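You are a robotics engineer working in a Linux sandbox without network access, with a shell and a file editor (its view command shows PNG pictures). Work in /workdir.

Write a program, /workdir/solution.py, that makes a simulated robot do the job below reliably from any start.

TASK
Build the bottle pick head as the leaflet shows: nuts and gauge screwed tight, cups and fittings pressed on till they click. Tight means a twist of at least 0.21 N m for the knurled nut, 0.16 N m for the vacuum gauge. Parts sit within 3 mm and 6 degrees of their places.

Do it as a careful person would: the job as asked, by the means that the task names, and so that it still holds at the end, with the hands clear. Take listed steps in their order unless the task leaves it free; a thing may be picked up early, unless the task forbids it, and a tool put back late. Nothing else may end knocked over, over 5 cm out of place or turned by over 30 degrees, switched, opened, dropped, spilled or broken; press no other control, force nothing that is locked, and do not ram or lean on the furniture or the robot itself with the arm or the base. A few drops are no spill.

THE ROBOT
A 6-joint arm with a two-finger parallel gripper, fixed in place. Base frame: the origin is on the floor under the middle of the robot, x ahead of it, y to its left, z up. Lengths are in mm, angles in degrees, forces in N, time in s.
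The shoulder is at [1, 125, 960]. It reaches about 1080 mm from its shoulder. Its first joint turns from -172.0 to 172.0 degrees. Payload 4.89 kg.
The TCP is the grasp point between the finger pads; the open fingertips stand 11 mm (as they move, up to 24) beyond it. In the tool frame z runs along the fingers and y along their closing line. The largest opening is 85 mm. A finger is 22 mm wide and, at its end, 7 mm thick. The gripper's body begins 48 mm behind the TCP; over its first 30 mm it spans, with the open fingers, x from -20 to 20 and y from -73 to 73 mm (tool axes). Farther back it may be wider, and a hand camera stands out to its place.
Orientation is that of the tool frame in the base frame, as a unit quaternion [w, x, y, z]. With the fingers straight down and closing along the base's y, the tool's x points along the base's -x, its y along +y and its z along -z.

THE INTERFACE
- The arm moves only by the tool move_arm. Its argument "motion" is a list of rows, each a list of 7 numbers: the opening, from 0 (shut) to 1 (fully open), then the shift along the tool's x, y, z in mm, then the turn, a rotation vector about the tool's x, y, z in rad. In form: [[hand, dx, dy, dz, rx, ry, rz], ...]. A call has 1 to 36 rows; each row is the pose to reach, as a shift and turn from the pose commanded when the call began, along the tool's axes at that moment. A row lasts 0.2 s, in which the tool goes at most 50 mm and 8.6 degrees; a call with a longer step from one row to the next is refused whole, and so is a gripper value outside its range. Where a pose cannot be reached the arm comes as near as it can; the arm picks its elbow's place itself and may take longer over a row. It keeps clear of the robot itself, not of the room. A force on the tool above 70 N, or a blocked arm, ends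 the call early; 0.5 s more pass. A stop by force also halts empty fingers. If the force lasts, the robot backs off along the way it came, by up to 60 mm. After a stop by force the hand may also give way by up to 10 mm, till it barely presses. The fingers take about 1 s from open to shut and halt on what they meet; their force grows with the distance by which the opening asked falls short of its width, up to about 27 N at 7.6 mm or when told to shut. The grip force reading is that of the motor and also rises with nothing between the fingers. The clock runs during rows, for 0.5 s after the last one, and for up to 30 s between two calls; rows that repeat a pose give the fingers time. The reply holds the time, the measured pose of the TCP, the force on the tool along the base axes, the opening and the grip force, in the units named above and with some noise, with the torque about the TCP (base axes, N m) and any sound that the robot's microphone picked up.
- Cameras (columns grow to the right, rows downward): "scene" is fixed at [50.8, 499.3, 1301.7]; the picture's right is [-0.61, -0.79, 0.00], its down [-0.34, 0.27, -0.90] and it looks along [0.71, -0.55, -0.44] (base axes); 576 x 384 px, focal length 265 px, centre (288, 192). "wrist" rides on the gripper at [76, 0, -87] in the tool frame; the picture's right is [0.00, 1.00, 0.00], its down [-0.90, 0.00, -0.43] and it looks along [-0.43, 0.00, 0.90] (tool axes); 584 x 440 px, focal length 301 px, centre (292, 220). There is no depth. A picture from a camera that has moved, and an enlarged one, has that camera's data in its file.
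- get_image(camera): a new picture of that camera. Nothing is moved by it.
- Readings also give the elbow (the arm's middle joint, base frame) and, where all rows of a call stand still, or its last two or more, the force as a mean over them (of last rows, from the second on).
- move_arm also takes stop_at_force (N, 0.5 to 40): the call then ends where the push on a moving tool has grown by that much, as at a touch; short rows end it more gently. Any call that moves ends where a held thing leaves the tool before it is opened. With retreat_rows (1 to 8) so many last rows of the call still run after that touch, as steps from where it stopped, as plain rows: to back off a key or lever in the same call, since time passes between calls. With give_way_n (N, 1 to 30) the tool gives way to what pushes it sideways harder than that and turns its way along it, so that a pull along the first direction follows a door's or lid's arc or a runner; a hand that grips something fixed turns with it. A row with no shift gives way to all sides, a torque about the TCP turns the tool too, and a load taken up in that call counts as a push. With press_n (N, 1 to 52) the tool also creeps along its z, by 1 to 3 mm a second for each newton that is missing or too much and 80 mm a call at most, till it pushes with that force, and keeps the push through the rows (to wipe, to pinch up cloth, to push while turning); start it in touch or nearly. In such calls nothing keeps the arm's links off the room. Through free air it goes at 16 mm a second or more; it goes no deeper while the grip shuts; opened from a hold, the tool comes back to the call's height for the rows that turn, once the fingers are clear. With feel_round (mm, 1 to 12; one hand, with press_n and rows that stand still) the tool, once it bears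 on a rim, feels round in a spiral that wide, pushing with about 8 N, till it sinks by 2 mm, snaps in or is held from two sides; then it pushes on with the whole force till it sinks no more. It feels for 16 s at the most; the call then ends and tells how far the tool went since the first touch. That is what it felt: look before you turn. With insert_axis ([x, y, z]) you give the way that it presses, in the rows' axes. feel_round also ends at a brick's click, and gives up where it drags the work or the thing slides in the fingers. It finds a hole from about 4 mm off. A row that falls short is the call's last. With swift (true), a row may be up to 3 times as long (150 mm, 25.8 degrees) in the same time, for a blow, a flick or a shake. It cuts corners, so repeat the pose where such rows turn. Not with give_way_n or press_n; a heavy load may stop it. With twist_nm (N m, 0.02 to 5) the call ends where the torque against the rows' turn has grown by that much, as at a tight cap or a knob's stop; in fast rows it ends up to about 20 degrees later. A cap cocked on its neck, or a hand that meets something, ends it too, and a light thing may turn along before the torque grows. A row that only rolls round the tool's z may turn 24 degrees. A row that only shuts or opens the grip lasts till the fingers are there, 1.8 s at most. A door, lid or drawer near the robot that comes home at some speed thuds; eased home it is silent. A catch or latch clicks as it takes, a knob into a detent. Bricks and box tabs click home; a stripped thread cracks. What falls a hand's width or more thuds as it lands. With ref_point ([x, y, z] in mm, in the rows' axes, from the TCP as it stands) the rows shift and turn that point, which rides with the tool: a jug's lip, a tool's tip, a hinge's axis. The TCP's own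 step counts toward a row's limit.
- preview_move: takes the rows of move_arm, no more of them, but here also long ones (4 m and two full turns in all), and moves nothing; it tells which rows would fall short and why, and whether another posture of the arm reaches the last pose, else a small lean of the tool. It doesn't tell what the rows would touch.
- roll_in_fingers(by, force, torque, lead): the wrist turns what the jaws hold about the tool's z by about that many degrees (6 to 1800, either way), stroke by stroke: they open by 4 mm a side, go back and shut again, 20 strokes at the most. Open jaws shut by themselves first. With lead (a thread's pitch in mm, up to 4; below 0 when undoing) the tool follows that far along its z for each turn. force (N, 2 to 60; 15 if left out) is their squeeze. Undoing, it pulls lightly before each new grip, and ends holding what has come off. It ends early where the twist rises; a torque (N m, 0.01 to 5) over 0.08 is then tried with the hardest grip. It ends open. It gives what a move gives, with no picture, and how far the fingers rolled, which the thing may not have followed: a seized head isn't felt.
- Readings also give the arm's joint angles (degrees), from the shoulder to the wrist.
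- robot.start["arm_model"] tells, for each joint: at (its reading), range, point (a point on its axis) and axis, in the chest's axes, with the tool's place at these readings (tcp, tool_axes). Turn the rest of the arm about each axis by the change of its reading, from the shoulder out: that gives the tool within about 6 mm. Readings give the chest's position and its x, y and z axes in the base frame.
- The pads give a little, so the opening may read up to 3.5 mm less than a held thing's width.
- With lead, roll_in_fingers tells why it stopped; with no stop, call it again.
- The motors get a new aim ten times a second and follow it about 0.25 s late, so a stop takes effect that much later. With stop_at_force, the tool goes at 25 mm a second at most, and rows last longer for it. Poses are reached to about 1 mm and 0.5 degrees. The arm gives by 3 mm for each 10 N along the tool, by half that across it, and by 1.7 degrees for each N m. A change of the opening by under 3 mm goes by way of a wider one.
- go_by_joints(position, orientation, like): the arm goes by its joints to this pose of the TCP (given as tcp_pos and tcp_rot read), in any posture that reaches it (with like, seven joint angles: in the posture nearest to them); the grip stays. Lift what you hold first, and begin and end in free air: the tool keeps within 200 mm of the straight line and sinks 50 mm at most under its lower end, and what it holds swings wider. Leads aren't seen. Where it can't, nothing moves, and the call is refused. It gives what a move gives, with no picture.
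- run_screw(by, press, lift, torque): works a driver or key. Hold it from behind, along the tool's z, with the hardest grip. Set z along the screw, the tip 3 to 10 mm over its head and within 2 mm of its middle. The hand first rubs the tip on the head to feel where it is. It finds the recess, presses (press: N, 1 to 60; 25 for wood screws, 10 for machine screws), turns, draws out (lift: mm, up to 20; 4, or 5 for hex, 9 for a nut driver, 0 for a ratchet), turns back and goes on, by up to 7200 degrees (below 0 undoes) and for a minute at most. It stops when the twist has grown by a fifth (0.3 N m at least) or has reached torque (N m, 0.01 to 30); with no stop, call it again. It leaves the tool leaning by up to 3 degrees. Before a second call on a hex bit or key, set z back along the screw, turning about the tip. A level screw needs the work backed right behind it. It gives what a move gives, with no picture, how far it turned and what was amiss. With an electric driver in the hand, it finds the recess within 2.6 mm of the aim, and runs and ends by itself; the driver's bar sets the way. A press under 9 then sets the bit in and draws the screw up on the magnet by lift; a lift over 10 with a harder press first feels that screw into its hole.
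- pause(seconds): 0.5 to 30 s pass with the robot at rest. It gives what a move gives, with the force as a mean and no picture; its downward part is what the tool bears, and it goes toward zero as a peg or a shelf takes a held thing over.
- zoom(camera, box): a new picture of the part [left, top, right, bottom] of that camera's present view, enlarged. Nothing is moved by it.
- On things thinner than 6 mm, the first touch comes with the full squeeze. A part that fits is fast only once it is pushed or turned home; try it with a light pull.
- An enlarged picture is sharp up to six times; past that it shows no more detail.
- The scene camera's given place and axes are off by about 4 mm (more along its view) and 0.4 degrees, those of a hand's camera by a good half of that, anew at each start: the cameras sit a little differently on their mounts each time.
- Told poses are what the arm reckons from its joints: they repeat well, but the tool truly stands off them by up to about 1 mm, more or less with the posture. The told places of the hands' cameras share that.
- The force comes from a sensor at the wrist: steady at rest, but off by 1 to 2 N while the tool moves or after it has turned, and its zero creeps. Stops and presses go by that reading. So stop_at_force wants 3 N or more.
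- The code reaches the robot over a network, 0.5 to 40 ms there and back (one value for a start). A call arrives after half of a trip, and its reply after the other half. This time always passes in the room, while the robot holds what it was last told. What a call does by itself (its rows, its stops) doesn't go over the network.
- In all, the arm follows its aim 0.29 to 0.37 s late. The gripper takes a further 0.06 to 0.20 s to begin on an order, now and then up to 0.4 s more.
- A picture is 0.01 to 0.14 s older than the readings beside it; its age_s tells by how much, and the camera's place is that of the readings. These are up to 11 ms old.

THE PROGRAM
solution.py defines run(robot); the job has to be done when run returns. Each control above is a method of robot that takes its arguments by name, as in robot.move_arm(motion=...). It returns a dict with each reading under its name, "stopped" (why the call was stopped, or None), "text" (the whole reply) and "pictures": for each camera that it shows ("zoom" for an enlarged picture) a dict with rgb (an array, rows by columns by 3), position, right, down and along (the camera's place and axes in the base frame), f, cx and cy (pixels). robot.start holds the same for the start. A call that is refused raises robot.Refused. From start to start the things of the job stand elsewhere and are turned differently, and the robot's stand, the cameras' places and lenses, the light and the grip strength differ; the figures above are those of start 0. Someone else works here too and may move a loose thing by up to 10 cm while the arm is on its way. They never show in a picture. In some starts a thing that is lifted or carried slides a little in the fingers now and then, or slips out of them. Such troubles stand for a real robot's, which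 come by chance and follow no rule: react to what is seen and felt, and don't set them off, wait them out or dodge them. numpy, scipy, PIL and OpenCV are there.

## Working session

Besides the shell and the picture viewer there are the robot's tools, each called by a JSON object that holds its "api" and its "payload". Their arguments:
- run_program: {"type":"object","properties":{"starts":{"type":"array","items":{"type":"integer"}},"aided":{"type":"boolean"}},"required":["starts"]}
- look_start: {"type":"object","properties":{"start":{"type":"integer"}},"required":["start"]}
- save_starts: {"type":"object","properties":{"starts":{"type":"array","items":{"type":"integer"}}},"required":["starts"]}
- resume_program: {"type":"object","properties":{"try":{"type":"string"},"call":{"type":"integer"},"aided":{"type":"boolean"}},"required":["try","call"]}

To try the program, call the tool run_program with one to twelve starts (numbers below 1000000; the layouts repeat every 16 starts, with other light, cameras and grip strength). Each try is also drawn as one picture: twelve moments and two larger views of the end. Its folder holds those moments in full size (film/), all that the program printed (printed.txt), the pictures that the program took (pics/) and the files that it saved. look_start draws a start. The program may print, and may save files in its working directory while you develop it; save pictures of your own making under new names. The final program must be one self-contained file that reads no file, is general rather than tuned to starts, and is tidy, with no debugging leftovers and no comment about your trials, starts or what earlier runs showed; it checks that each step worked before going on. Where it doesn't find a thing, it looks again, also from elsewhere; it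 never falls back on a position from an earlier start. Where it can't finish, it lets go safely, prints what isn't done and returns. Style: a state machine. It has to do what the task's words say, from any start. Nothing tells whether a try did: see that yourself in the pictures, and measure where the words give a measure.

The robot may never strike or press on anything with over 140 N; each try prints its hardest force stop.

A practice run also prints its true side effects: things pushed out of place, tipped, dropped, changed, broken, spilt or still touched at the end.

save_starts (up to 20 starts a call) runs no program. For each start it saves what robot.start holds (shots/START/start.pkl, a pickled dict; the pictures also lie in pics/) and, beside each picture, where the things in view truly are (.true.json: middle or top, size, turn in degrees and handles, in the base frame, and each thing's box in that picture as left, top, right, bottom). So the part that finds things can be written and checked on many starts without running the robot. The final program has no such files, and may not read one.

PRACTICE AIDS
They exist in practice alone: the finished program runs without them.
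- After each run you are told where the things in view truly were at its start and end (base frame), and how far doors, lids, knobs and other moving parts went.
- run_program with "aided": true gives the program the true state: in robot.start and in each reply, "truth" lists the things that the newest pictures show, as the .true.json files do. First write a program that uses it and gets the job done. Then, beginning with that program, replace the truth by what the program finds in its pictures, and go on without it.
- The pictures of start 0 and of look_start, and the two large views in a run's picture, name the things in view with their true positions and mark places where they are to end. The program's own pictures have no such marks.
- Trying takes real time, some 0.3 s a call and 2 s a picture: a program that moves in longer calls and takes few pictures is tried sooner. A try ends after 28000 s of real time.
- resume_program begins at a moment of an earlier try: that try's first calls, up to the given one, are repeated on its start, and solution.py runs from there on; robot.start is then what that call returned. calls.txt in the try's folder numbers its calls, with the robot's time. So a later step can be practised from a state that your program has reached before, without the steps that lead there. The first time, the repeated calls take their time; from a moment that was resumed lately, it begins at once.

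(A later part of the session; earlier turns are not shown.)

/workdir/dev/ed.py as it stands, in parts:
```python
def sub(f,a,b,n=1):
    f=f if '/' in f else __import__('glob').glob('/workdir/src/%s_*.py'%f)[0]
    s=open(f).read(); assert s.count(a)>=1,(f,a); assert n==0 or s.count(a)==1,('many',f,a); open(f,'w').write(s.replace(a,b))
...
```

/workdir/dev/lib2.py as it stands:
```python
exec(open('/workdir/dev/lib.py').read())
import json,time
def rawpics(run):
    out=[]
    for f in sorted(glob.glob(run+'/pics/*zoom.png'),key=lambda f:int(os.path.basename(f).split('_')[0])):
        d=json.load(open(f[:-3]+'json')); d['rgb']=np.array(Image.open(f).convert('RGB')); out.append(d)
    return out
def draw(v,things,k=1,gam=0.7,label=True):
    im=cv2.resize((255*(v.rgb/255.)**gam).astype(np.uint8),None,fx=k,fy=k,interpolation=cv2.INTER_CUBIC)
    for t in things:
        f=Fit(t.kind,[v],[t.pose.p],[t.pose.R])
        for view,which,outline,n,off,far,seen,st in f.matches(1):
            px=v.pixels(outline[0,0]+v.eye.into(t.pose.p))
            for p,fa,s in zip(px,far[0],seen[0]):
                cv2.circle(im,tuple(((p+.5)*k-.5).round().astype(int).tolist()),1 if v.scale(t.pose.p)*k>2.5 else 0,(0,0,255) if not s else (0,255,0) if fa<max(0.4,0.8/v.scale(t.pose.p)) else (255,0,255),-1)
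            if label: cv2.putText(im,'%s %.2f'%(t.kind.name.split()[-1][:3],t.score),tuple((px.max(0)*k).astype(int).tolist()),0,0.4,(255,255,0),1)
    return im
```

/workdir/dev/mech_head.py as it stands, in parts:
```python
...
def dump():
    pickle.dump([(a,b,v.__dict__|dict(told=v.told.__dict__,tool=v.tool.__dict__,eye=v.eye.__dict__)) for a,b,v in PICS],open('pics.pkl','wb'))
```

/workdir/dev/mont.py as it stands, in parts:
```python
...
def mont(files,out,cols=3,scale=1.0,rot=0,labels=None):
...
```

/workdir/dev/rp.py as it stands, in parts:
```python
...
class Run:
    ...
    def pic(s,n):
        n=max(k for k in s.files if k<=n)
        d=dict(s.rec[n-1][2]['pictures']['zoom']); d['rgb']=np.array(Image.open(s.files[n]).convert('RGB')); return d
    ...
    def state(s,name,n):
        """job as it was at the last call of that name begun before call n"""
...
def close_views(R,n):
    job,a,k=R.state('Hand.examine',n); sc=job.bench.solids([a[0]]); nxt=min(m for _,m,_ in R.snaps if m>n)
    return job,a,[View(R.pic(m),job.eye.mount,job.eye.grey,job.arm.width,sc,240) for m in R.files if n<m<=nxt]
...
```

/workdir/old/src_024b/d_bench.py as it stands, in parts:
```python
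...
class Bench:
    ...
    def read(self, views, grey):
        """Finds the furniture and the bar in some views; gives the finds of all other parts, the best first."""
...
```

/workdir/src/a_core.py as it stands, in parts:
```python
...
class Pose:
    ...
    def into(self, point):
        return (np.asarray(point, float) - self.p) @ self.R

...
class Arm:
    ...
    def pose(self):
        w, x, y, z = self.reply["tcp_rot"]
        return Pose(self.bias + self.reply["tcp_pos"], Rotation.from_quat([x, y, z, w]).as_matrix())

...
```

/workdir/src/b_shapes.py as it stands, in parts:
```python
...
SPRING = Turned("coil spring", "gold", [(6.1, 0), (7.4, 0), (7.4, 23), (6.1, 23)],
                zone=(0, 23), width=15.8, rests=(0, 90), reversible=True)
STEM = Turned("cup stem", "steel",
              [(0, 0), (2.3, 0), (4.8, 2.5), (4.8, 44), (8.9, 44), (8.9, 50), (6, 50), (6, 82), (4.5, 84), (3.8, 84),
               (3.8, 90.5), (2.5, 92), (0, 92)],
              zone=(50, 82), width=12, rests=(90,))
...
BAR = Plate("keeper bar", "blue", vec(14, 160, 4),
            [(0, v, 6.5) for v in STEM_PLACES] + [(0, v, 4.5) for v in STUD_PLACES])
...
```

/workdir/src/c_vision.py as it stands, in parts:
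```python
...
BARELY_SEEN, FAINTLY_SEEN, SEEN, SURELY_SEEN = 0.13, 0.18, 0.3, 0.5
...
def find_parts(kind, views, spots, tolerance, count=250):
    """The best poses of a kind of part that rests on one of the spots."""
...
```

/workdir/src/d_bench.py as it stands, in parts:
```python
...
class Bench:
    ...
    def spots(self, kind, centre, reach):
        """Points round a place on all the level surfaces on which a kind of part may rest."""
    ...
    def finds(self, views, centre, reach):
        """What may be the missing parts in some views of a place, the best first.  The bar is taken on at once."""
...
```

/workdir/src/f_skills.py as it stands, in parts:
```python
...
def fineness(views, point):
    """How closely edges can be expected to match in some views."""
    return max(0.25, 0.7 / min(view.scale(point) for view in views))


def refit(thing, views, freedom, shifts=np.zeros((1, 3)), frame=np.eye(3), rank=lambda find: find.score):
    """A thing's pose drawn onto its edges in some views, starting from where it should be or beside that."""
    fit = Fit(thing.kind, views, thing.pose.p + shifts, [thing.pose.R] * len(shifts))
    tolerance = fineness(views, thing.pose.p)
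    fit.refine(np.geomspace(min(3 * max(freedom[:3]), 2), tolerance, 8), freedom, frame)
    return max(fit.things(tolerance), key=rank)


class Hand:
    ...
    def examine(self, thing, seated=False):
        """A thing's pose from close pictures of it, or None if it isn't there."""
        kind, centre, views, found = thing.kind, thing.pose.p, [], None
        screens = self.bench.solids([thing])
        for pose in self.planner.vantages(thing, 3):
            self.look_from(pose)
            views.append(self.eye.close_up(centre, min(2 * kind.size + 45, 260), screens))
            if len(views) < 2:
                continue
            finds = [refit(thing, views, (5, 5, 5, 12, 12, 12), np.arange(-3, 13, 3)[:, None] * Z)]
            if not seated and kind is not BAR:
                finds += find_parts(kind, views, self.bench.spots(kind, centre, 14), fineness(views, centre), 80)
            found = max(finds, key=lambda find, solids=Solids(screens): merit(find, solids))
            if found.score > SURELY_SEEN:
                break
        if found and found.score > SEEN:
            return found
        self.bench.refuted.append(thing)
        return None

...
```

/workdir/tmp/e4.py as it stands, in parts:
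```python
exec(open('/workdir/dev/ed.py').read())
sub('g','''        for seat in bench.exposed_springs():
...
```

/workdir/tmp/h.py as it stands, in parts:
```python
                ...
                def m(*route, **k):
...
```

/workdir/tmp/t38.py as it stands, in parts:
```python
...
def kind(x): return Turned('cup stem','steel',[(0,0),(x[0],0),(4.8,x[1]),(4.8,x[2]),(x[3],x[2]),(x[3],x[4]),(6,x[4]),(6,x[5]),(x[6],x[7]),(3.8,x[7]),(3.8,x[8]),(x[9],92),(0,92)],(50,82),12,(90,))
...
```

View /workdir/tmp/m.png

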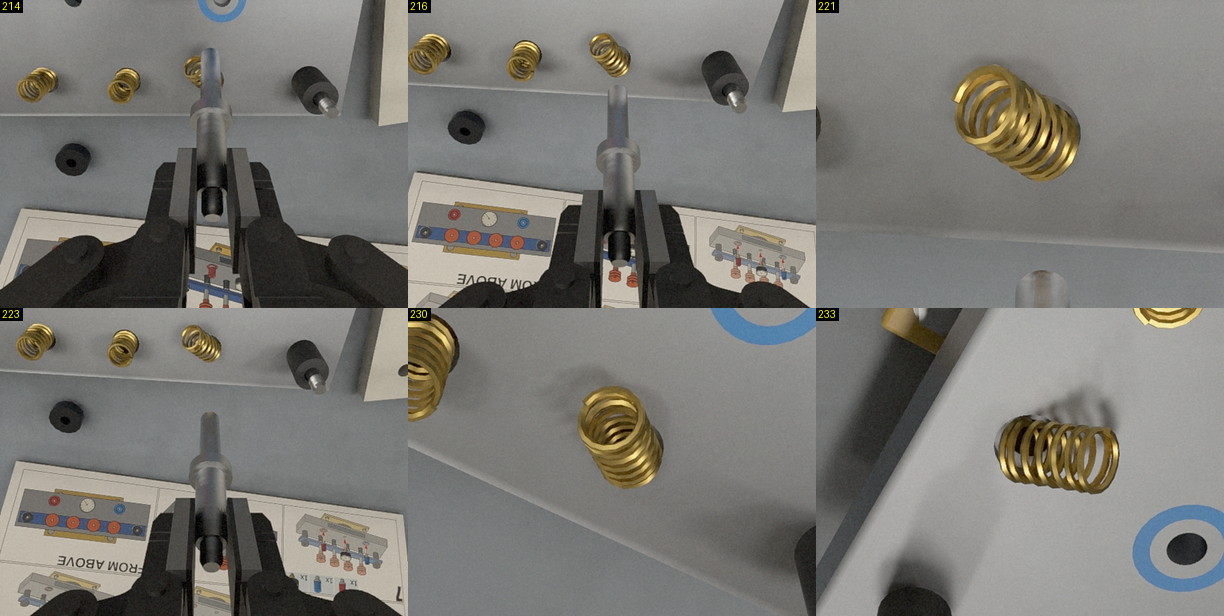

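```bash
cd /workdir && sed -n 95,330p src/c_vision.py
```

```text
    @cached_property
    def depth(self):
        """For each pixel, the depth of the nearest screen."""
        width, height = self.size
        flat = (lattice(np.arange(0.5, height, 2), np.arange(0.5, width, 2))[..., ::-1] - self.centre) / self.f
        rays = np.dstack([flat, np.ones(flat.shape[:2])]).astype(np.float32)
        depth = np.full(flat.shape[:2], 9999, np.float32)
        for solid in self.screens:
            corners = np.clip(self.project(solid.skin(9999)), 0, self.size).astype(int) // 2
            (left, top), (right, bottom) = corners.min(0), corners.max(0) + 1
            patch = np.s_[top:bottom, left:right]
            depth[patch] = np.minimum(depth[patch], solid.hit(self.eye.p, rays[patch] @ self.eye.R.T))
        return cv2.resize(depth, (width, height), interpolation=cv2.INTER_NEAREST).ravel()

    def locate(self, local):
        """For points in the camera's frame: their pixels, the indexes of these, and whether they are in sight."""
        pixels = self.pixels(local)
        inside = self.inside(pixels, 2)
        whole = (pixels + 0.5).astype(np.int32)
        index = (whole[..., 1] * self.size[0] + whole[..., 0]) * inside
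        return pixels, index, inside & (local[..., 2] < self.depth[index] + 3.5)

    def pinches(self, local):
        """Whether points of a held part, in the camera's frame, are where it is pressed into the pads."""
        return self.held_width > 0 and abs(self.tool.into(self.eye.out(local))[..., 1]) < self.held_width / 2 + 1.3

    def colour(self, name):
        """How much each pixel has a colour, from 0 to 1, taking the table as grey."""
        if name not in self.last_colour:
            r, g, b = cv2.split((blurred(self.rgb, 0.8) + 4) / (self.grey + 4).astype(np.float32))
            warm, yellow = (r - g) / (r + g), (g - b) / (g + b)
            neutral, brush = ramp(abs(warm) + abs(yellow), 0.3, 0.2), disc(3.5 * self.usual_scale)
            share = {
                "red": lambda: ramp(warm, 0.18, 0.3),
                "blue": lambda: ramp((b - r) / (b + r), 0.1, 0.25),
                "dark": lambda: ramp(np.maximum(r, b), 0.75, 0.45),
                "white": lambda: neutral * ramp(g, 1.15, 1.4),
                "steel": lambda: neutral * ramp(cv2.morphologyEx(np.log(g), cv2.MORPH_GRADIENT, brush), 0.1, 0.2),
                "gold": lambda: cv2.morphologyEx(ramp(np.minimum(yellow, 2.2 * (yellow - warm)), 0.1, 0.3),
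                                                 cv2.MORPH_CLOSE, brush),
            }[name]()
            self.last_colour = {name: share}
        return self.last_colour[name]

    def edges(self, colour):
        """The picture's edges; where a spring's turns are told apart, its closed outline is added."""
        closed = colour == "gold" and self.usual_scale > 2.5
        if closed not in self.found_edges:
            self.found_edges[closed] = Edges(np.dstack([self.rgb, 150 * self.colour(colour)]) if closed else self.rgb)
        return self.found_edges[closed]


# ---------------------------------------------------------- finding things

BARELY_SEEN, FAINTLY_SEEN, SEEN, SURELY_SEEN = 0.13, 0.18, 0.3, 0.5


class Fit:
    """Poses of one kind of thing, compared with its outline in some views, all at once."""

    def __init__(self, kind, views, places, axes):
        self.kind, self.views = kind, views
        self.places, self.axes = np.array(places, float), np.array(axes, float)
        self.moved = np.zeros((len(self.places), 6))

    def matches(self, stride):
        """For each view, the poses in it, their outlines and how far the picture's edges are from these."""
        for view in self.views:
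            local = view.eye.into(self.places).astype(np.float32)
            shown = np.flatnonzero(view.inside(view.pixels(local), -0.5 * self.kind.size * view.usual_scale))
            for first in range(0, len(shown), 1000):
                which = shown[first:first + 1000]
                outline = self.kind.outline(local[which], view.eye.R.T @ self.axes[which], stride)
                points, tangents = outline[:, 0] + local[which, None], outline[:, 1]
                pixels, _, seen = view.locate(points)
                normals = np.cross(points, tangents)
                slant = np.arctan2(normals[..., 0], -normals[..., 1]) * (EDGE_DIRECTIONS / np.pi)
                edges = view.edges(self.kind.colour)
                nearest = edges.nearest(np.rint(slant).astype(np.int32) % EDGE_DIRECTIONS, pixels)
                gap, normals, mm = edges.points[nearest] - pixels, unit(normals), points[..., 2] / view.f
                off = dot(gap, normals[..., :2]) * mm
                far = np.maximum(abs(off), (norm(gap) - 1.4) * mm)
                yield view, which, outline, normals, off, far, seen, edges.strength[nearest]

    def scores(self, tolerance, stride=1):
        """For each pose, the share of its outline that lies on edges on all sides, weighed by its colour."""
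        sides, tints = np.zeros((len(self.places), 2, 4)), np.zeros((3, len(self.places)))
        across = circle(8)[:4] @ swing(-Z, sum(view.eye.axis for view in self.views)).T
        for view, which, outline, normals, _, far, seen, strength in self.matches(stride):
            local = outline + view.eye.into(self.places[which, None, None]).astype(np.float32)
            facing = np.square(np.square(normals @ (across @ view.eye.R).T.astype(np.float32)))
            pinched = ~seen & view.pinches(local[:, 0])
            matched = seen * strength * np.exp(-0.5 * (far / tolerance) ** 2) + 0.6 * pinched
            sides[which] += np.stack([matched, 0.1 + 0.9 * (seen | pinched)], 1) @ facing / seen.shape[1]
            _, index, clear = view.locate(local[:, 2:])
            colour = view.colour(self.kind.colour).ravel()[index] * clear
            tints[:, which] += np.mean([colour[:, 0], colour[:, 1], clear[:, 0]], 2)
        shares, (inner, outer, clear) = sides[:, 0] / (sides[:, 1] + 0.07), tints
        if self.kind is STEM:  # where it lies it mirrors the table, and less of its outline shows
            shares, outer = shares * (1 + 0.35 * ramp(abs(self.axes[:, 2, 2:]), 0.5, 0.25)), 0
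        colour = (inner - 0.4 * outer) / (clear + 0.01)
        return (shares.min(1) + shares.mean(1)) / 2 * (0.25 + 0.75 * ramp(colour, 0, 0.6))

    def keep(self, which):
        self.places, self.axes, self.moved = self.places[which], self.axes[which], self.moved[which]

    def keep_best(self, count, tolerance, stride, each):
        """Keeps the best poses, but only so many in each small square of the table."""
        order = np.argsort(-self.scores(tolerance, stride))
        squares = np.floor(self.places[order, :2] / 12) @ [1, 1000]
        grouped = np.argsort(squares, kind="stable")
        rank = np.arange(len(order)) - np.searchsorted(squares[grouped], squares[grouped])
        self.keep(order[np.sort(grouped[rank < each])[:count]])

    def refine(self, tolerances, freedom, frame=np.eye(3), stride=1):
        """Draws the poses onto the edges; freedom is how far they may shift and turn along a frame's axes."""
        turned = np.kron(np.eye(2), frame)
        stiffness = turned @ np.diag(np.r_[freedom[:3], np.radians(freedom[3:])] ** -2.0) @ turned.T
        for tolerance in tolerances:
            system, pull = np.tile(stiffness, (len(self.places), 1, 1)), -self.moved @ stiffness
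            for view, which, outline, normals, off, far, seen, strength in self.matches(stride):
                slopes = np.dstack([normals @ view.eye.R.T, np.cross(outline[:, 0], normals) @ view.eye.R.T])
                weight = 0.2 * stride * seen * strength / (tolerance + far ** 2 / tolerance) ** 2
                weighted = (slopes * weight[..., None]).transpose(0, 2, 1)
                system[which] += weighted @ slopes
                pull[which] += (weighted @ off[..., None])[..., 0]
            step = np.linalg.solve(system, pull[..., None])[..., 0]
            self.moved += step
            self.places += step[:, :3]
            self.axes = Rotation.from_rotvec(step[:, 3:]).as_matrix() @ self.axes

    def shaken(self, copies, by):
        """These poses and others near them, some end for end, in case they have caught on the wrong edges."""
        scatter = np.random.default_rng(0).normal(size=(2, copies, len(self.places), 3))
        scatter[:, 0] = 0
        axes = np.vstack([self.axes @ DOWN if copy % 2 else self.axes for copy in range(copies)])
        turns = Rotation.from_rotvec(np.vstack(scatter[1]) * by / self.kind.size).as_matrix()
        return Fit(self.kind, self.views, np.vstack(self.places + by * scatter[0]), turns @ axes)

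    def things(self, tolerance):
        found = [Thing(self.kind, Pose(p, R), s) for p, R, s in zip(self.places, self.axes, self.scores(tolerance))]
        return sorted(found, key=lambda thing: -thing.score)


def likely_places(kind, views, places):
    """Those places round which most views show edges of all directions, and the kind's colour."""
    votes, reach = np.zeros(len(places)), min(kind.size, 0.75 * kind.width + 2)
    for view in views:
        pixels, index, seen = view.locate(view.eye.into(places))
        if seen.any():
            edges, radius = view.edges(kind.colour), reach * view.scale(places[seen].mean(0))
            nearest = edges.nearest(np.arange(EDGE_DIRECTIONS)[:, None], pixels[seen])
            ringed = (norm(edges.points[nearest] - pixels[seen]) < radius).sum(0) >= EDGE_DIRECTIONS - 1
            tinted = cv2.blur(view.colour(kind.colour), (int(1.4 * radius),) * 2).ravel()[index[seen]]
            votes[seen] += np.where(ringed & (tinted > (0.05 if kind is GAUGE else 0.25)), 1, -1)
    places = places[votes > 0]
    return places[np.unique(np.floor(places / min(kind.size / 4.5, 6)), axis=0, return_index=True)[1]]


def resting_axes(kind):
    """Ways in which a part may stand, lie or lean, and how high its middle then is, to within a few mm."""
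    axes = []
    for tilt in np.linspace(0, 90, 4) if kind.reversible else np.linspace(0, 180, 15 if kind is STEM else 7):
        count = int((1.1 * kind.size + 3) * np.sin(np.radians(tilt))) + 1
        axes += [turn(Z, yaw) @ turn(Y, tilt) for yaw in np.arange(count) * 360 / count]
    axes = np.array(axes)
    return axes, -(axes[:, 2] @ kind.skin.T).min(1)


def find_parts(kind, views, spots, tolerance, count=250):
    """The best poses of a kind of part that rests on one of the spots."""
    (axes, lifts), fit = resting_axes(kind), Fit(kind, views, np.empty((0, 3)), np.empty((0, 3, 3)))
    layers = (lifts - lifts.min()) // 10
    for alike in (layers == layer for layer in np.unique(layers)):
        middles = likely_places(kind, views, spots + lifts[alike].mean() * Z)
        for some in np.array_split(middles, len(middles) * alike.sum() // 50000 + 1):
            places = some[:, None] + (lifts[alike] - lifts[alike].mean())[:, None] * Z
            fit = Fit(kind, views, np.vstack([fit.places, *places]), np.vstack([fit.axes] + len(some) * [axes[alike]]))
            fit.keep_best(8 * count, 2.0, 6, 60)
    fit.refine((2.5, 1.8), (4, 4, 2, 15, 15, 15), stride=3)
    fit.keep_best(count, 1.0, 2, 12)
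    fit.refine(np.geomspace(1.5, tolerance, 6), (6, 6, 2, 20, 20, 20))
    for _ in range(2 if kind is STEM else 0):
        fit.keep_best(count // 5, tolerance, 1, 3)
        fit = fit.shaken(30, 1.5)
        fit.refine(np.geomspace(1.0, tolerance, 4), (3, 3, 3, 5, 5, 5))
    fit.keep_best(count, tolerance, 1, 12)
    return fit.things(tolerance)


def find_stem(hole, views):
    """The best pose of a stem that stands in a hole of its board, upright or askew."""
    leans = [swing(Z, Z + lean * spoke) for lean in (0, 0.08, 0.16) for spoke in circle(12)]
    poses = [Pose(hole.p, axes).at(0, 0, 36.5) for axes in leans]
    fit = Fit(STEM, views, [pose.p for pose in poses], [pose.R for pose in poses])
    fit.refine(np.geomspace(2, 0.6, 8), (1, 1, 1, 2, 2, 2))
    return fit.things(0.6)[0]


def merit(find, solids):
    """A find's score, lessened if it would float or be sunk in something."""
    gap = solids.gap(find.skin).min()
    return find.score * (1 - 0.4 * ramp(-gap, 1.2, 4) - 0.3 * ramp(gap, 1.8, 4))


def overlap(thing, other):
    apart = norm(other.pose.p - thing.pose.p)
    if apart > other.kind.size + thing.kind.size:
        return False
    return apart < 9 or Solids(other.solids).gap(thing.pose.out(0.7 * thing.kind.skin[::3])).min() < -0.5


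def distinct(things, taken=()):
    """The best of the things, without those that would share their room with a better one."""
    kept = []
    for thing in sorted(things, key=lambda thing: -thing.score):
        if not any(overlap(thing, other) for other in [*taken, *kept]):
            kept.append(thing)
    return kept


def plan_view(views, points, colour):
    """For a level grid of points, how much they have a colour: from -1 to 1, and 0 where no view shows them."""
    total, count = np.zeros((2,) + points.shape[:2], np.float32)
    for view in views:
        _, index, seen = view.locate(view.eye.into(points))
        total += seen * (2 * view.colour(colour).ravel()[index] - 1)
        count += seen
    return total / (count + 0.01)


def find_patches(views, frame, colour, half, span, border, yaws=45):
    """Poses of rectangles of a colour in a frame's plane; border gives the width of the plain strips round them."""
    points = frame.out(lattice(np.arange(*span, 3), np.arange(-600, 600, 3), [0])[:, :, 0])
    plan, offsets = plan_view(views, points, colour), lattice(*[np.arange(-240, 241, 3)] * 2)
```

```bash
cd /workdir && cat src/d_bench.py; for f in runs/03[0-3]*/log.txt; do grep -B3 "slid=True" $f | grep -E "PLAN|slid=True" | sed -E 's/.*PLAN ([a-z]+).*hold/\1 hold/; s/open.*//; s/ +/ /g' | tr '\n' ' ' | sed 's/| still s[0-9.]*/\n/g'; done | grep slid | cut -c1-150
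```

```text
# --------------------------------------------------------------- the bench

@dataclass(eq=False)
class Seat:
    """A place to which a part is lowered."""
    kind: object
    pose: Pose           # of the part when it is let go
    depth: float = 0.0   # how far it sinks after it could first touch
    push: float = 0.0    # the force that sets it
    clicks: bool = False
    thread: tuple = ()   # length, pitch and the twist to tighten it with
    filled: bool = False
    tight: bool = False
    tries: int = 0

    @property
    def done(self):
        return self.filled and (self.tight or not self.thread)

    @property
    def part(self):
        return Thing(self.kind, self.pose.shifted(-Z * self.thread[0]) if self.tight else self.pose)

    def within(self, reach, place):
        return norm(level(place - self.pose.p)) < reach

    def holds(self, part):
        """Whether a part that was seen is on this seat, or on its way down the thread here."""
        lowest = -4.5 - (self.thread[0] if self.thread else 0)
        return self.within(2.5, part.pose.p) and lowest < part.pose.p[2] - self.pose.p[2] < 2.2 and part.tilt < 7


def leaflet_steps(frame):
    """The seats on the manifold, in the leaflet's order."""
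    def seats(kind, u, places, bottom, *how, **more):
        return [Seat(kind, frame.at(u, v, bottom + kind.height / 2), *how, **more) for v in places]

    return (seats(SLEEVE, ROW, STUD_PLACES, 0, 47.5, 5)
            + seats(SPRING, ROW, STEM_PLACES, -3.2, 4, 5)
            + seats(STEM, ROW, STEM_PLACES, -22.5, 44, 5)
            + seats(BAR, ROW, [0], 28, 42, 7)
            + seats(NUT, ROW, STUD_PLACES, 43, 4.5, 5, thread=(7, 1.25, 0.32))
            + seats(CUP, ROW, STEM_PLACES, 61, 9, 12, clicks=True)
            + seats(RED_FITTING, 0, [-PORT_SPACING / 2], -11, 11, 18, clicks=True)
            + seats(BLUE_FITTING, 0, [PORT_SPACING / 2], -11, 11, 18, clicks=True)
            + seats(GAUGE, 0, [0], -4, 4, 6, thread=(4, 1.0, 0.25)))


class Bench:
    """What is known of the things on the bench."""

    def __init__(self, frame):
        self.frame, self.seats = frame, leaflet_steps(frame)
        self.table = box(frame, (-400, 600), (-900, 900), (TABLE - 200, TABLE))
        self.furniture = {"manifold": manifold_solids(frame)}
        self.loose, self.refuted, self.stem_holes = [], [], []

    @property
    def fitted(self):
        return [seat.part for seat in self.seats if seat.filled]

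    def wanted(self, kind):
        return sum(seat.kind is kind and not seat.filled for seat in self.seats)

    def missing(self, kind):
        return self.wanted(kind) - sum(thing.kind is kind for thing in self.loose)

    @property
    def complete(self):
        """Whether a part is known for each empty seat."""
        return not any(self.missing(seat.kind) > 0 for seat in self.seats)

    def solids(self, without=(), rest=True):
        """The table, then everything on it but for some things, with or without the bar's rest."""
        things = [thing for thing in self.fitted + self.loose
                  if not any(other.kind is thing.kind and norm(other.pose.p - thing.pose.p) < 9 for other in without)]
        furniture = [solids for name, solids in self.furniture.items() if rest or name != "rest"]
        return sum(furniture + [thing.solids for thing in things], [self.table])

    def exposed_springs(self):
        """The filled seats of springs that no stem holds in place."""
        springs, stems = ([seat for seat in self.seats if seat.kind is kind] for kind in (SPRING, STEM))
        return [spring for spring, stem in zip(springs, stems) if spring.filled and not stem.filled]

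    def grid(self, spacing):
        """Points all over the working part of the table."""
        return self.frame.out(lattice(range(-150, 211, spacing), range(-500, 501, spacing), [TABLE]).reshape(-1, 3))

    def brink(self, points):
        """How near points are to the table's front edge, from 0 to 1."""
        return ramp(self.frame.into(points)[..., 0], -40, -180)

    def spots(self, kind, centre, reach):
        """Points round a place on all the level surfaces on which a kind of part may rest."""
        solids, (u, v, _), spots = self.solids(), self.frame.into(centre), []
        grid = lattice(np.arange(max(u - reach, -230), min(u + reach, 420), 4), np.arange(v - reach, v + reach, 4), [0])
        grid = level(self.frame.out(grid.reshape(-1, 3)))
        for solid in (solid for solid in solids if solid.pose.axis[2] > 0.95 and solid.half[1] > kind.size / 4.4):
            layer = grid + (solid.pose.p[2] + solid.half[2]) * Z
            spots.append(layer[Solids([solid]).gap(layer) < 2.5])
        spots = np.vstack(spots)
        return spots[Solids(solid for solid in solids if not solid.round).gap(spots + 7 * Z) > 4]

    def furnish(self, views):
        """Finds the leaflet and the two boards in some views."""
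        frame = self.frame
        for view in views:
            view.screen([self.table, *self.furniture["manifold"][:2]])
        for foot in find_leaflet(views, frame):
            self.furniture["leaflet"] = leaflet_solids(foot)
        boards = [board for kind in (STEM_BOARD, CUP_BOARD) for board in find_board(kind, views, frame)]
        for board in distinct(board for board in boards if board.score > SEEN):
            self.furniture[board.kind.name] = board.solids
            if board.kind is STEM_BOARD:
                self.stem_holes = [board.pose.at(u, v, 4) for u, v, _ in STEM_BOARD.holes]

    def push_rest(self, thing, shift):
        """Moves the bar's rest, which lies loose, along with a thing that is shifted against it."""
        rest, trail = self.furniture.get("rest"), thing.skin + np.linspace(0, shift, 20)[:, None] + 3 * Z
        if rest:
            pushed = np.minimum.accumulate(Solids(rest).gap(trail).min(1)) < -1.5
            self.furniture["rest"] = [Solid(solid.pose.shifted(pushed.mean() * shift), solid.half) for solid in rest]

    def credit(self, find):
        """How far a find is believed, given the close looks that found no such thing there."""
        return 0.7 ** sum(other.kind is find.kind and norm(other.pose.p - find.pose.p) < 12 for other in self.refuted)

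    def finds(self, views, centre, reach):
        """What may be the missing parts in some views of a place, the best first.  The bar is taken on at once."""
        if self.missing(BAR) > 0:
            for view in views:
                view.screen(self.solids())
            self.loose += [bar for bar in find_bar(views, self.frame) if bar.score * self.credit(bar) > SEEN + 0.1]
        for bar in (thing for thing in self.loose if thing.kind is BAR):
            self.furniture.setdefault("rest", rest_solids(bar.pose))
        for view in views:
            view.screen(self.solids())
        known, solids = self.fitted + self.loose, Solids(self.solids())
        stems = [find_stem(hole, views) for hole in self.stem_holes if self.missing(STEM)]
        finds = distinct((stem for stem in stems if stem.score > SEEN), known)
        for kind in PARTS:
            if self.missing(kind) > sum(find.kind is kind for find in finds):
                found = find_parts(kind, views, self.spots(kind, centre, reach), 0.6)
                found = [Thing(kind, find.pose, merit(find, solids) * self.credit(find)) for find in found]
                finds += distinct((find for find in found if find.score > BARELY_SEEN), known)[:self.missing(kind) + 3]
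        return distinct(finds)

    def terrain(self, margin):
        """A function that gives, for points, the height of the highest thing within a margin round them."""
        def cells(points):
            return tuple(np.clip(self.frame.into(points)[..., :2] / 3 + [200, 300], 0, [399, 599]).astype(int).T)

        skin = np.vstack([solid.fine_skin for solid in self.solids()[1:]])
        heights = np.full((400, 600), self.frame.p[2] + TABLE, np.float32)
        np.maximum.at(heights, cells(skin), skin[:, 2].astype(np.float32))
        heights = cv2.dilate(heights, disc(margin / 3 + 1))
        return lambda points: heights[cells(points)].T
cup hold [ 4.7 0. 22.6] slant 45   1243 #410 hold slid=True [ 5.4 -0. 22.1] slant 43.8 
  cup hold [ 1.3 0. 16.3] slant 135   1450 #514 hold slid=True [ 3.8 -0.1 18. ] slant 135.4 
  spring hold [ 3.2 0. 20.5] slant 90   340 #155 hold slid=True [ 0.9 -0.1 22.2] slant 79.7 
  cup hold [ 3.3 0. 22.1] slant 30   1290 #429 hold slid=True [ 1.5 0.1 19.5] slant 27.7 
  fitting hold [ 0. 0. 25.5] slant 0   1482 #513 hold slid=True [-1.5 0. 29.4] slant 1.4 
  nut hold [ 0. 0. 21.7] slant 0   645 #293 hold slid=True [-1.2 0. 21.2] slant 1.1 
  stem hold [ 5.1 0. 30.7] slant 15   716 #322 hold slid=True [ 3.9 0.3 34. ] slant 16.6 
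  cup hold [ 9.6 0. 13.4] slant 90   1359 #483 hold slid=True [ 5.6 0.1 14.4] slant 87.4 
  cup hold [ 3.3 0. 22.1] slant 30   1420 #513 hold slid=True [ 3.4 0.2 22.9] slant 31.3 
  cup hold [-0.6 0. 17.9] slant 90   1291 #437 hold slid=True [-0.6 0.2 17.4] slant 88.7 
  stem hold [ 0. 0. 31.3] slant 0   767 #340 hold slid=True [ 1.6 -0.1 42.6] slant 0.8 
  stem hold [ 0. 0. 31.3] slant 0   839 #363 hold slid=True [-20.7 1.2 22.9] slant 2.9 
  cup hold [ 3.3 0. 22.1] slant 30   1318 #463 hold slid=True [ 1.8 0.3 19.7] slant 29.7 
  cup hold [ 1.3 0. 14.8] slant 135   1424 #509 hold slid=True [ 2.2 0.2 15.7] slant 136.7 
  cup hold [ 4.7 0. 21.1] slant 45   1493 #537 hold slid=True [ 5.6 0.2 19.9] slant 44.3 
  stem hold [ 0. 0. 31.3] slant 0   501 #214 hold slid=True [11.8 0.4 44.4] slant 14.3 
   525 #223 hold slid=True [ 5. 0.4 51.6] slant 11.3 
  stem hold [14. 0. 40.6] slant 45   1094 #487 hold slid=True [13.3 0.7 42.2] slant 45.9 
  stem hold [-8.1 0. 30.5] slant 60   1701 #756 hold slid=True [-6. 0.3 29.5] slant 59.8 
  stem hold [ 0. 0. 31.3] slant 0   555 #254 hold slid=True [-0.1 -0.2 33. ] slant 0.7 
```

```bash
cd /workdir && cp -r src old/src_1250 && cat > tmp/t80.py <<'EOF'
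exec(open('/workdir/dev/rp.py').read())
R=Run(180); job,a,k=R.state('Hand.examine',229); print(a[0].kind.name,k)
job.hand.look_from=lambda *a,**k:0
r=job.hand.examine(*a,**k); B=job.bench
print('examine',r and (B.frame.into(r.pose.p),r.tilt,r.score))
views=R.views; th=a[0]; c=th.pose.p
for vs in (views[:2],views):
    f=refit(th,vs,(5,5,5,12,12,12),np.arange(-3,13,3)[:,None]*Z); print('refit',f.score)
    fs=find_parts(SPRING,vs,B.spots(SPRING,c,14),fineness(vs,c),80)
    for f in fs[:3]: print(B.frame.into(f.pose.p).round(1),round(f.tilt),round(f.score,2))
EOF
python tmp/t80.py
```

```text
coil spring {'seated': True}
examine None
refit 0.14634391323537954
[43.6 72.2 10.1] 55 0.33
[47.6 73.  11.2] 61 0.31
[48.5 79.2  7.2] 84 0.3
refit 0.1476282962082754
[44.6 75.7  9.9] 56 0.33
[43.6 72.5  9.3] 54 0.31
[44.8 75.3  7.6] 89 0.25
```

```bash
cd /workdir && cat tmp/t43.py; cat tmp/cmp.py; cat tmp/par.sh; cat dev/ed.py; python - <<'EOF'
exec(open('/workdir/dev/ed.py').read())
sub('c','for _ in range(2 if kind is STEM else 0):','for _ in range(2 if kind is STEM or kind is SPRING and tolerance < 0.5 else 0):')
EOF
python tmp/t80.py
```

```text
# regression of examine / see_hold: prints scores by kind
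exec(open('/workdir/dev/rp.py').read())
out={}
for s in sys.argv[1:]:
    R=Run(s)
    for nm,n,_ in R.snaps:
        if nm=='Hand.examine' and not os.environ.get('HOLD'):
            job,a,k=R.state(nm,n); j,a,vs=close_views(R,n)
            if len(vs)<2: continue
            it=iter(vs); job.hand.look_from=lambda *a,**k:0; job.eye.close_up=lambda *a:next(it); job.hand.planner.vantages=lambda *a:[0]*len(vs)
            r=job.hand.examine(*a,**k); out[s,n]=(('seated ' if k else 'loose ')+a[0].kind.name,r.score if r else 0,r and r.pose.p,r and r.pose.axis)
        if nm=='Hand.see_hold':
            job,a,k=R.state(nm,n); F=[]; _r=refit
            def refit(*a,**k): F.append(_r(*a,**k)); return F[-1]
            sl=job.hand.see_hold(); refit=_r; h=job.hand.hold
            out[s,n]=('hold '+h.kind.name,max(f.score for f in F) if sl else F[0].score,h.pose.p,h.pose.axis,sl,F[0].score,max(f.score for f in F[1:]))
pickle.dump(out,open('tmp/reg_%s_%s.pkl'%(os.environ['TAG'],sys.argv[1]),'wb'))
import pickle,glob,sys,numpy as np
A,B=[{k:v for f in glob.glob('tmp/reg_%s_*.pkl'%t) for k,v in pickle.load(open(f,'rb')).items()} for t in sys.argv[1:3]]
for nm in sorted({v[0] for v in A.values()}):
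    ks=[k for k in A if A[k][0]==nm and k in B and (A[k][1] or B[k][1])]
    if not ks: continue
    a,b=(np.array([D[k][1] for k in ks]) for D in (A,B))
    bad=[(k,round(A[k][1],2),round(B[k][1],2)) for k in ks if A[k][2] is None or B[k][2] is None or np.linalg.norm(A[k][2]-B[k][2])>1.2 or abs(A[k][3]@B[k][3])<.997]
    print('%-26s n%3d mean %.2f %.2f min %.2f %.2f'%(nm,len(ks),a.mean(),b.mean(),a.min(),b.min()),str(bad).replace('np.float64',''))
#!/bin/bash
# usage: par.sh script args...  (splits args over two processes)
s=$1; shift; a=("$@"); n=$(( (${#a[@]}+1)/2 ))
export OMP_NUM_THREADS=1 OPENBLAS_NUM_THREADS=1
python $s "${a[@]:0:$n}" > tmp/o1 2>&1 & python $s "${a[@]:$n}" > tmp/o2 2>&1; wait; cat tmp/o1 tmp/o2
def sub(f,a,b,n=1):
    f=f if '/' in f else __import__('glob').glob('/workdir/src/%s_*.py'%f)[0]
    s=open(f).read(); assert s.count(a)>=1,(f,a); assert n==0 or s.count(a)==1,('many',f,a); open(f,'w').write(s.replace(a,b))
def between(f,a,z,b):
    f=f if '/' in f else __import__('glob').glob('/workdir/src/%s_*.py'%f)[0]
    s=open(f).read(); assert s.count(a)==1,(f,a,s.count(a)); i=s.index(a); j=s.index(z,i+1) if z else len(s); open(f,'w').write(s[:i]+b+s[j:])
coil spring {'seated': True}
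examine None
refit 0.14634391323537954
[44.3 74.1  6.7] 53 0.54
[44.3 73.9  7. ] 53 0.53
[45.6 74.6  6.6] 57 0.53
refit 0.1476282962082754
[45.3 74.3  6.9] 57 0.58
[44.8 74.1  6.8] 53 0.49
[44.9 74.6  7.9] 60 0.48
```

```bash
cd /workdir && python - <<'EOF'
exec(open('/workdir/dev/ed.py').read())
sub('f','            if not seated and kind is not BAR:\n','            if kind is not BAR and (not seated or kind is SPRING and finds[0].score < SEEN):\n')
EOF
grep -n "SRC" dev/lib2.py | head -3
cat > tmp/t81.py <<'EOF'
exec(open('/workdir/dev/rp.py').read())
out={}
for s in sys.argv[1:]:
    R=Run(s)
    for nm,n,_ in R.snaps:
        if nm=='Hand.examine':
            job,a,k=R.state(nm,n)
            if a[0].kind is not SPRING or (not k and a[0].tilt<10 and a[0].score>.5 and n%4): continue
            j,a,vs=close_views(R,n)
            if len(vs)<2 or (k and len(vs)<3): continue
            it=iter(vs); job.hand.look_from=lambda *a,**k:0; job.eye.close_up=lambda *a:next(it); job.hand.planner.vantages=lambda *a:[0]*len(vs)
            r=job.hand.examine(*a,**k); out[s,n]=(('seated ' if k else 'loose ')+('up' if a[0].tilt<10 else 'lying'),r.score if r else 0,r and r.pose.p,r and r.pose.axis)
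pickle.dump(out,open('tmp/reg_%s_%s.pkl'%(os.environ['TAG'],sys.argv[1]),'wb'))
EOF
S="176 178 180 181 183 160 161 166 168 128 184 187 190 169 171 173 175 130 146 152"
time (TAG=sa SRC=old/src_1250 bash tmp/par.sh tmp/t81.py $S; TAG=sb bash tmp/par.sh tmp/t81.py $S); python tmp/cmp.py sa sb
```

```text
loose lying                n 63 mean 0.49 0.52 min 0.00 0.33 [(('184', 164), (0.39), (0.49)), (('184', 170), (0.44), (0.51)), (('184', 197), (0.45), (0.52)), (('184', 377), (0.45), (0.51)), (('187', 178), (0.46), (0.48)), (('180', 283), 0, (0.33)), (('180', 297), (0.41), (0.53)), (('180', 330), 0, (0.44)), (('180', 336), (0.4), (0.55)), (('160', 169), (0.53), (0.5)), (('168', 398), (0.45), (0.46)), (('128', 149), (0.52), (0.56)), (('128', 154), (0.51), (0.55))]
loose up                   n 40 mean 0.66 0.67 min 0.55 0.55 [(('146', 170), (0.6), (0.7)), (('180', 163), (0.59), (0.55))]
seated up                  n  7 mean 0.28 0.48 min 0.00 0.33 [(('176', 213), 0, (0.33)), (('180', 228), 0, (0.54)), (('183', 594), 0, (0.52))]
real	1m55.488s
user	2m49.527s
sys	0m2.403s
```

```bash
cd /workdir && ./lg 176 205 246 230; ./lg 183 585 660 230; python - <<'EOF'
exec(open('/workdir/dev/rp.py').read())
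ims=[]
for s,ns in ((176,(215,217)),(183,(596,598)),(180,(332,334))):
    R=Run(s); ims+=[R.pic(n)['rgb'] for n in ns]
mont(ims,'/workdir/tmp/m.png',3,0.7)
EOF
```

```text
#211 FORCED DROP coil spring [50. -78. 34.3]
#212 TROUBLE put forced
#219 examine spring [50. -78. 8.3] tilt 0 s0.00 -> None 
#223 examine spring [50. 26. 8.3] tilt 0 s0.00 -> [0.1 0.1 -0.] tilt 1 s0.64 
#229 examine spring [50. -26. 8.3] tilt 0 s0.00 -> [-0.2 0.1 -0.6] tilt 4 s0.47 
#241 SEARCH [50. -78. 55.]: spring [34.8 -100.3 7.9] tilt 88 s0.61; spring [48. 78.4 26.7] tilt 87 s0.31; spring [82.8 -67.7 -31.9] tilt 59 s0.28; spring [-28.1 -71.3 -30.2] tilt 66 s0.26 
#245 examine spring [34.8 -100.3 7.9] tilt 88 s0.61 -> [0.1 -0.3 0.5] tilt 89 s0.53 
#245 FORCED TOP SHOVE spring [34.9 -100.6 8.4] tilt 89 s0.53 axis [-0.3 -0.9 0.]
#245 SHOVE [-25.9 10.7 0.] lean 0 cost 8.8 
#586 FORCED DROP cup stem [50. -78. 89.5]
#587 TROUBLE put forced
#594 examine stem [50. -78. 23.5] tilt 0 s0.00 -> None 
#600 examine spring [50. -78. 8.3] tilt 0 s0.00 -> None 
#612 SEARCH [50. -78. 121.]: stem [62. -47.9 9.9] tilt 90 s0.72; spring [54.4 -77.3 7.6] tilt 83 s0.44; spring [-28.2 -71.8 -29.9] tilt 70 s0.26; spring [82.6 -48.4 -30.3] tilt 60 s0.23; stem [-34.5 -26.9 -3.2] tilt 98 s0.23; stem
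#616 examine spring [54.4 -77.3 7.6] tilt 83 s0.44 -> [-0.2 -0.3 -0.1] tilt 85 s0.53 
#616 PLAN spring [54.2 -77.6 7.5] tilt 85 s0.53 cost 13.3 lean 5 hold [-6.2 0. 20.5] slant 90 open 23 -> spring [160. -30. -44.6] tilt 90 s0.00 (6s)
#623 hold slid=False [-6.7 -0.1 20.4] slant 89.5 | still s0.54 
#626 > move stop_=3.5 | row 5: touch | F [0.6, 0.2, 0.9] w 15.1 
#626 lower True off [1. 0.3 1.2] lean 0 
#632 examine spring [160. -30. -44.6] tilt 90 s0.00 -> [5.9 -1.3 -0.5] tilt 89 s0.52 
#632 PLAN spring [165.9 -31.3 -45.1] tilt 89 s0.52 cost 21.2 lean 29 hold [-2.8 0. 26.4] slant 60 open 29 -> spring [160. -30. -40.5] tilt 0 s0.00 
#639 hold slid=False [-3.3 0.1 25.9] slant 59.3 | still s0.43 
#641 > move stop_=3.5 | row 5: touch | F [0.6, 0.0, 0.9] w 15.1 
#641 lower True off [-0.2 -0.2 2.1] lean 59 
#647 examine spring [160. -30. -40.5] tilt 0 s0.00 -> [-0.5 -0.8 1.6] tilt 0 s0.72 
#647 PLAN spring [159.5 -30.8 -38.9] tilt 0 s0.72 cost 1.8 lean 0 hold [0. 0. 20.3] slant 0 open 29 -> SEAT 
#654 hold slid=False [0.1 -0. 20.3] slant 0.6 | still s0.55 
#657 > move stop_=3.5 | row 10: touch | F [0.0, -0.6, 0.5] w 15.6 
#657 lower True off [-0.6 -0.7 0.7] lean 1 
```

View /workdir/tmp/m.png

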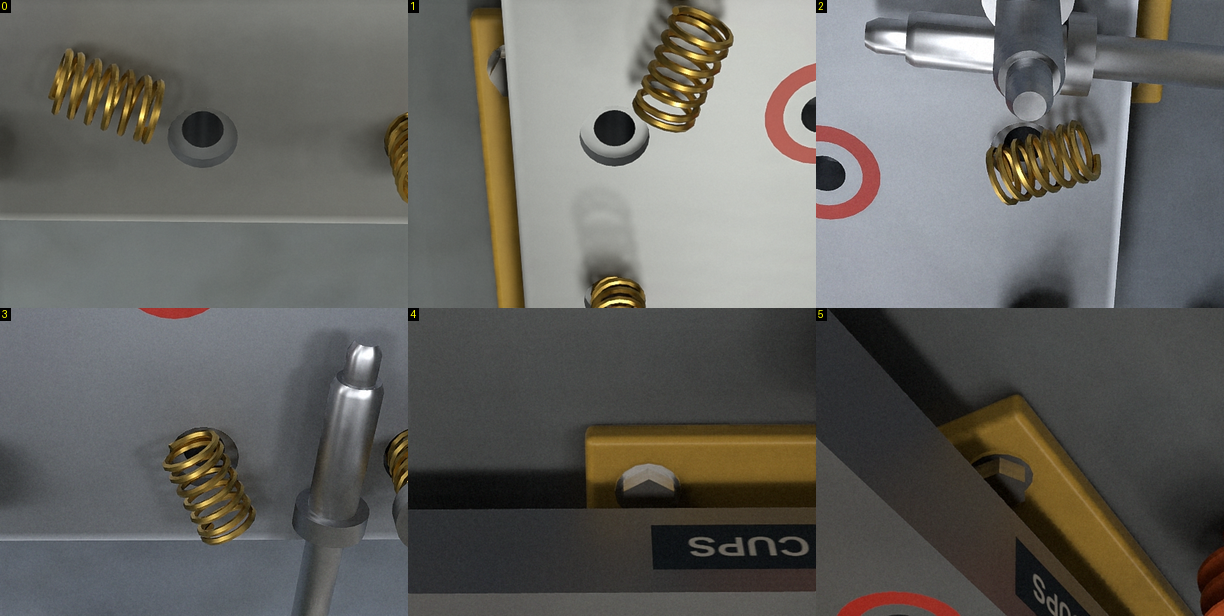

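```bash
cd /workdir && sed -n 1,95p src/c_vision.py; cat tmp/t8.py; cat tmp/t23.py; cat dev/lib2.py | head -30
```

```text
# ---------------------------------------------------------------- pictures

EDGE_DIRECTIONS = 8


def sample(image, pixels):
    """Image values at a two-dimensional array of pixel positions."""
    pixels = np.clip(pixels, -9999, 9999).astype(np.float32)
    return cv2.remap(image, pixels[..., 0], pixels[..., 1], cv2.INTER_LINEAR, borderMode=cv2.BORDER_REPLICATE)


def blurred(image, sigma):
    return cv2.GaussianBlur(image.astype(np.float32), (0, 0), sigma)


def ramp(value, low, high):
    return np.clip((value - low) / (high - low), 0, 1)


def disc(radius):
    return cv2.getStructuringElement(cv2.MORPH_ELLIPSE, (2 * int(radius) + 1,) * 2)


class Edges:
    """The sharp edge points of an image, and the nearest of them for each pixel and direction."""

    def __init__(self, image):
        smooth = blurred(image, 1.0)
        gx, gy = (np.atleast_3d(cv2.Sobel(smooth, -1, *order, scale=0.125)) for order in ((1, 0), (0, 1)))
        xx, yy, xy = dot(gx, gx), dot(gy, gy), dot(gx, gy)
        slant, size = np.arctan2(2 * xy, xx - yy) / 2, np.sqrt((xx + yy + np.hypot(xx - yy, 2 * xy)) / 2)
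        noise = max(np.percentile(size[::4, ::4], 35), 0.3)
        pixels = lattice(*map(np.arange, size.shape))[..., ::-1].astype(np.float32)
        normal = np.stack([np.cos(slant), np.sin(slant)], -1)
        far_before, before, after, far_after = (sample(size, pixels + k * normal) for k in (-3.5, -1, 1, 3.5))
        rise = size - np.minimum(far_before, far_after)
        keep = (size > before) & (size >= after) & (rise > 2.2 * noise) & (rise > 0.4 * size)
        shift = (before - after)[keep] / (before + after - 2 * size)[keep] / 2
        self.points = np.vstack([[-999, -999], pixels[keep] + shift[:, None] * normal[keep]]).astype(np.float32)
        self.strength = np.append(0, ramp(rise[keep] / noise, 1, 6)).astype(np.float32)
        tables = []
        for k in range(EDGE_DIRECTIONS):
            chosen = abs(np.cos(slant[keep] - k * np.pi / EDGE_DIRECTIONS)) < 0.36
            plain = np.ones(size.shape, np.uint8)
            plain[keep] = ~chosen
            labels = cv2.distanceTransformWithLabels(plain, cv2.DIST_L2, 5, labelType=cv2.DIST_LABEL_PIXEL)[1]
            tables.append(np.append(0, 1 + np.flatnonzero(chosen))[labels[::2, ::2]])
        self.table = np.array(tables, np.min_scalar_type(len(self.points)))

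    def nearest(self, directions, pixels):
        column, row = np.moveaxis((pixels / 2 + 0.5).astype(np.int32), -1, 0)
        return self.table.take((directions * self.table.shape[1] + row) * self.table.shape[2] + column, mode="clip")


class View:
    """A picture that the wrist camera took of things at about some distance; screens are solids that hide things."""

    def __init__(self, picture, mount, grey, opening, screens=(), distance=430):
        self.rgb = np.ascontiguousarray(picture["rgb"], np.uint8)
        self.size = np.array(self.rgb.shape[1::-1])
        self.f, self.centre = picture["f"], vec(picture["cx"], picture["cy"]) - 0.5
        axes = np.stack([picture["right"], picture["down"], picture["along"]], 1)
        self.told = Pose(vec(*picture["position"]), Rotation.from_matrix(axes).as_matrix())
        self.tool = self.told @ CAMERA.inverse
        self.fingers = [Solid(self.tool @ s.pose, s.half) for s in gripper(round(opening))[:-4]]
        self.grey, self.usual_scale = grey, self.f / distance
        self.held_width = 0
        self.last_colour, self.found_edges = {}, {}
        self.remount(mount)
        self.screen(screens)

    def screen(self, screens):
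        self.screens = [*screens, *self.fingers]
        self.__dict__.pop("depth", None)

    def remount(self, mount):
        self.eye = self.told @ Pose(mount[:3], cv2.Rodrigues(np.radians(mount[3:]))[0])

    def pixels(self, local):
        return self.centre.astype(local.dtype) + self.f * local[..., :2] / np.maximum(local[..., 2:], 1)

    def project(self, points):
        return self.pixels(self.eye.into(points))

    def scale(self, point):
        """Pixels per mm at a point."""
        return self.f / max(self.eye.into(point)[2], 1.0)

    def inside(self, pixels, margin=0):
        middle = (self.size - 1) / 2
        u, v = (abs(pixels[..., k] - float(middle[k])) <= middle[k] - margin for k in (0, 1))
        return u & v

exec(open('dev/data.py').read())
for lay in map(int,sys.argv[1:]):
    T,V,S,M,P,solids=furnish(lay); t0=time.time(); spots=all_spots(M,solids); allf=[]; tm=[time.time()-t0]
    for k in PARTS:
        t0=time.time()
        if k is STEM:
            f=Fit(k,S,[P[1].out([60,v,41]) for v in STEM_PLACES],[np.eye(3)]*4); f.refine((1.5,1,.7,.6),(1,1,1,2,2,2)); f=f.things(0.6)
        else: f=find_parts(k,S,spots,0.6)
        allf+=distinct(f[:150]); tm.append(time.time()-t0)
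    D=distinct(allf); print('L',lay,np.round(tm,1))
    pickle.dump([(PARTS.index(t.kind),t.pose.p,t.pose.R,t.score) for t in D],open(RUNS[lay]+'/found.pkl','wb'))
    for k in PARTS:
        o=[]
        for t in [t for t in D if t.kind is k][:k.count+1]:
            tr=[u for u in T if u['name']==k.name and norm(u['centre']-t.pose.p)<12]
            o.append('%.2f'%t.score+('(%.1f,%d/%d)'%(norm(tr[0]['centre']-t.pose.p),t.tilt,tr[0]['tilt']) if tr else '?%s%d'%(M.into(t.pose.p).round().astype(int).tolist(),t.tilt)))
        print('  ',k.name.split()[-1][:6],' '.join(o).replace(', ',','))
exec(open('/workdir/dev/rp.py').read())
import resource
rss=lambda: resource.getrusage(0).ru_maxrss//1024
R=Run(int(sys.argv[1])); job,a,k=R.state('survey',int(sys.argv[2])); print('before',rss()); t0=time.process_time()
job.hand.look_from=lambda *a,**k:0
def conf(finds):
    print('; '.join('%s %s %.0f s%.2f'%(t.kind.name.split()[-1],job.bench.frame.into(t.pose.p).round().astype(int),t.tilt,t.score) for t in job.bench.loose+finds)); print('peak',rss(),'cpu',time.process_time()-t0); sys.exit()
job.confirm=conf; job.survey()
exec(open('/workdir/dev/lib.py').read())
import json,time
def rawpics(run):
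    out=[]
    for f in sorted(glob.glob(run+'/pics/*zoom.png'),key=lambda f:int(os.path.basename(f).split('_')[0])):
        d=json.load(open(f[:-3]+'json')); d['rgb']=np.array(Image.open(f).convert('RGB')); out.append(d)
    return out
def draw(v,things,k=1,gam=0.7,label=True):
    im=cv2.resize((255*(v.rgb/255.)**gam).astype(np.uint8),None,fx=k,fy=k,interpolation=cv2.INTER_CUBIC)
    for t in things:
        f=Fit(t.kind,[v],[t.pose.p],[t.pose.R])
        for view,which,outline,n,off,far,seen,st in f.matches(1):
            px=v.pixels(outline[0,0]+v.eye.into(t.pose.p))
            for p,fa,s in zip(px,far[0],seen[0]):
                cv2.circle(im,tuple(((p+.5)*k-.5).round().astype(int).tolist()),1 if v.scale(t.pose.p)*k>2.5 else 0,(0,0,255) if not s else (0,255,0) if fa<max(0.4,0.8/v.scale(t.pose.p)) else (255,0,255),-1)
            if label: cv2.putText(im,'%s %.2f'%(t.kind.name.split()[-1][:3],t.score),tuple((px.max(0)*k).astype(int).tolist()),0,0.4,(255,255,0),1)
    return im
```

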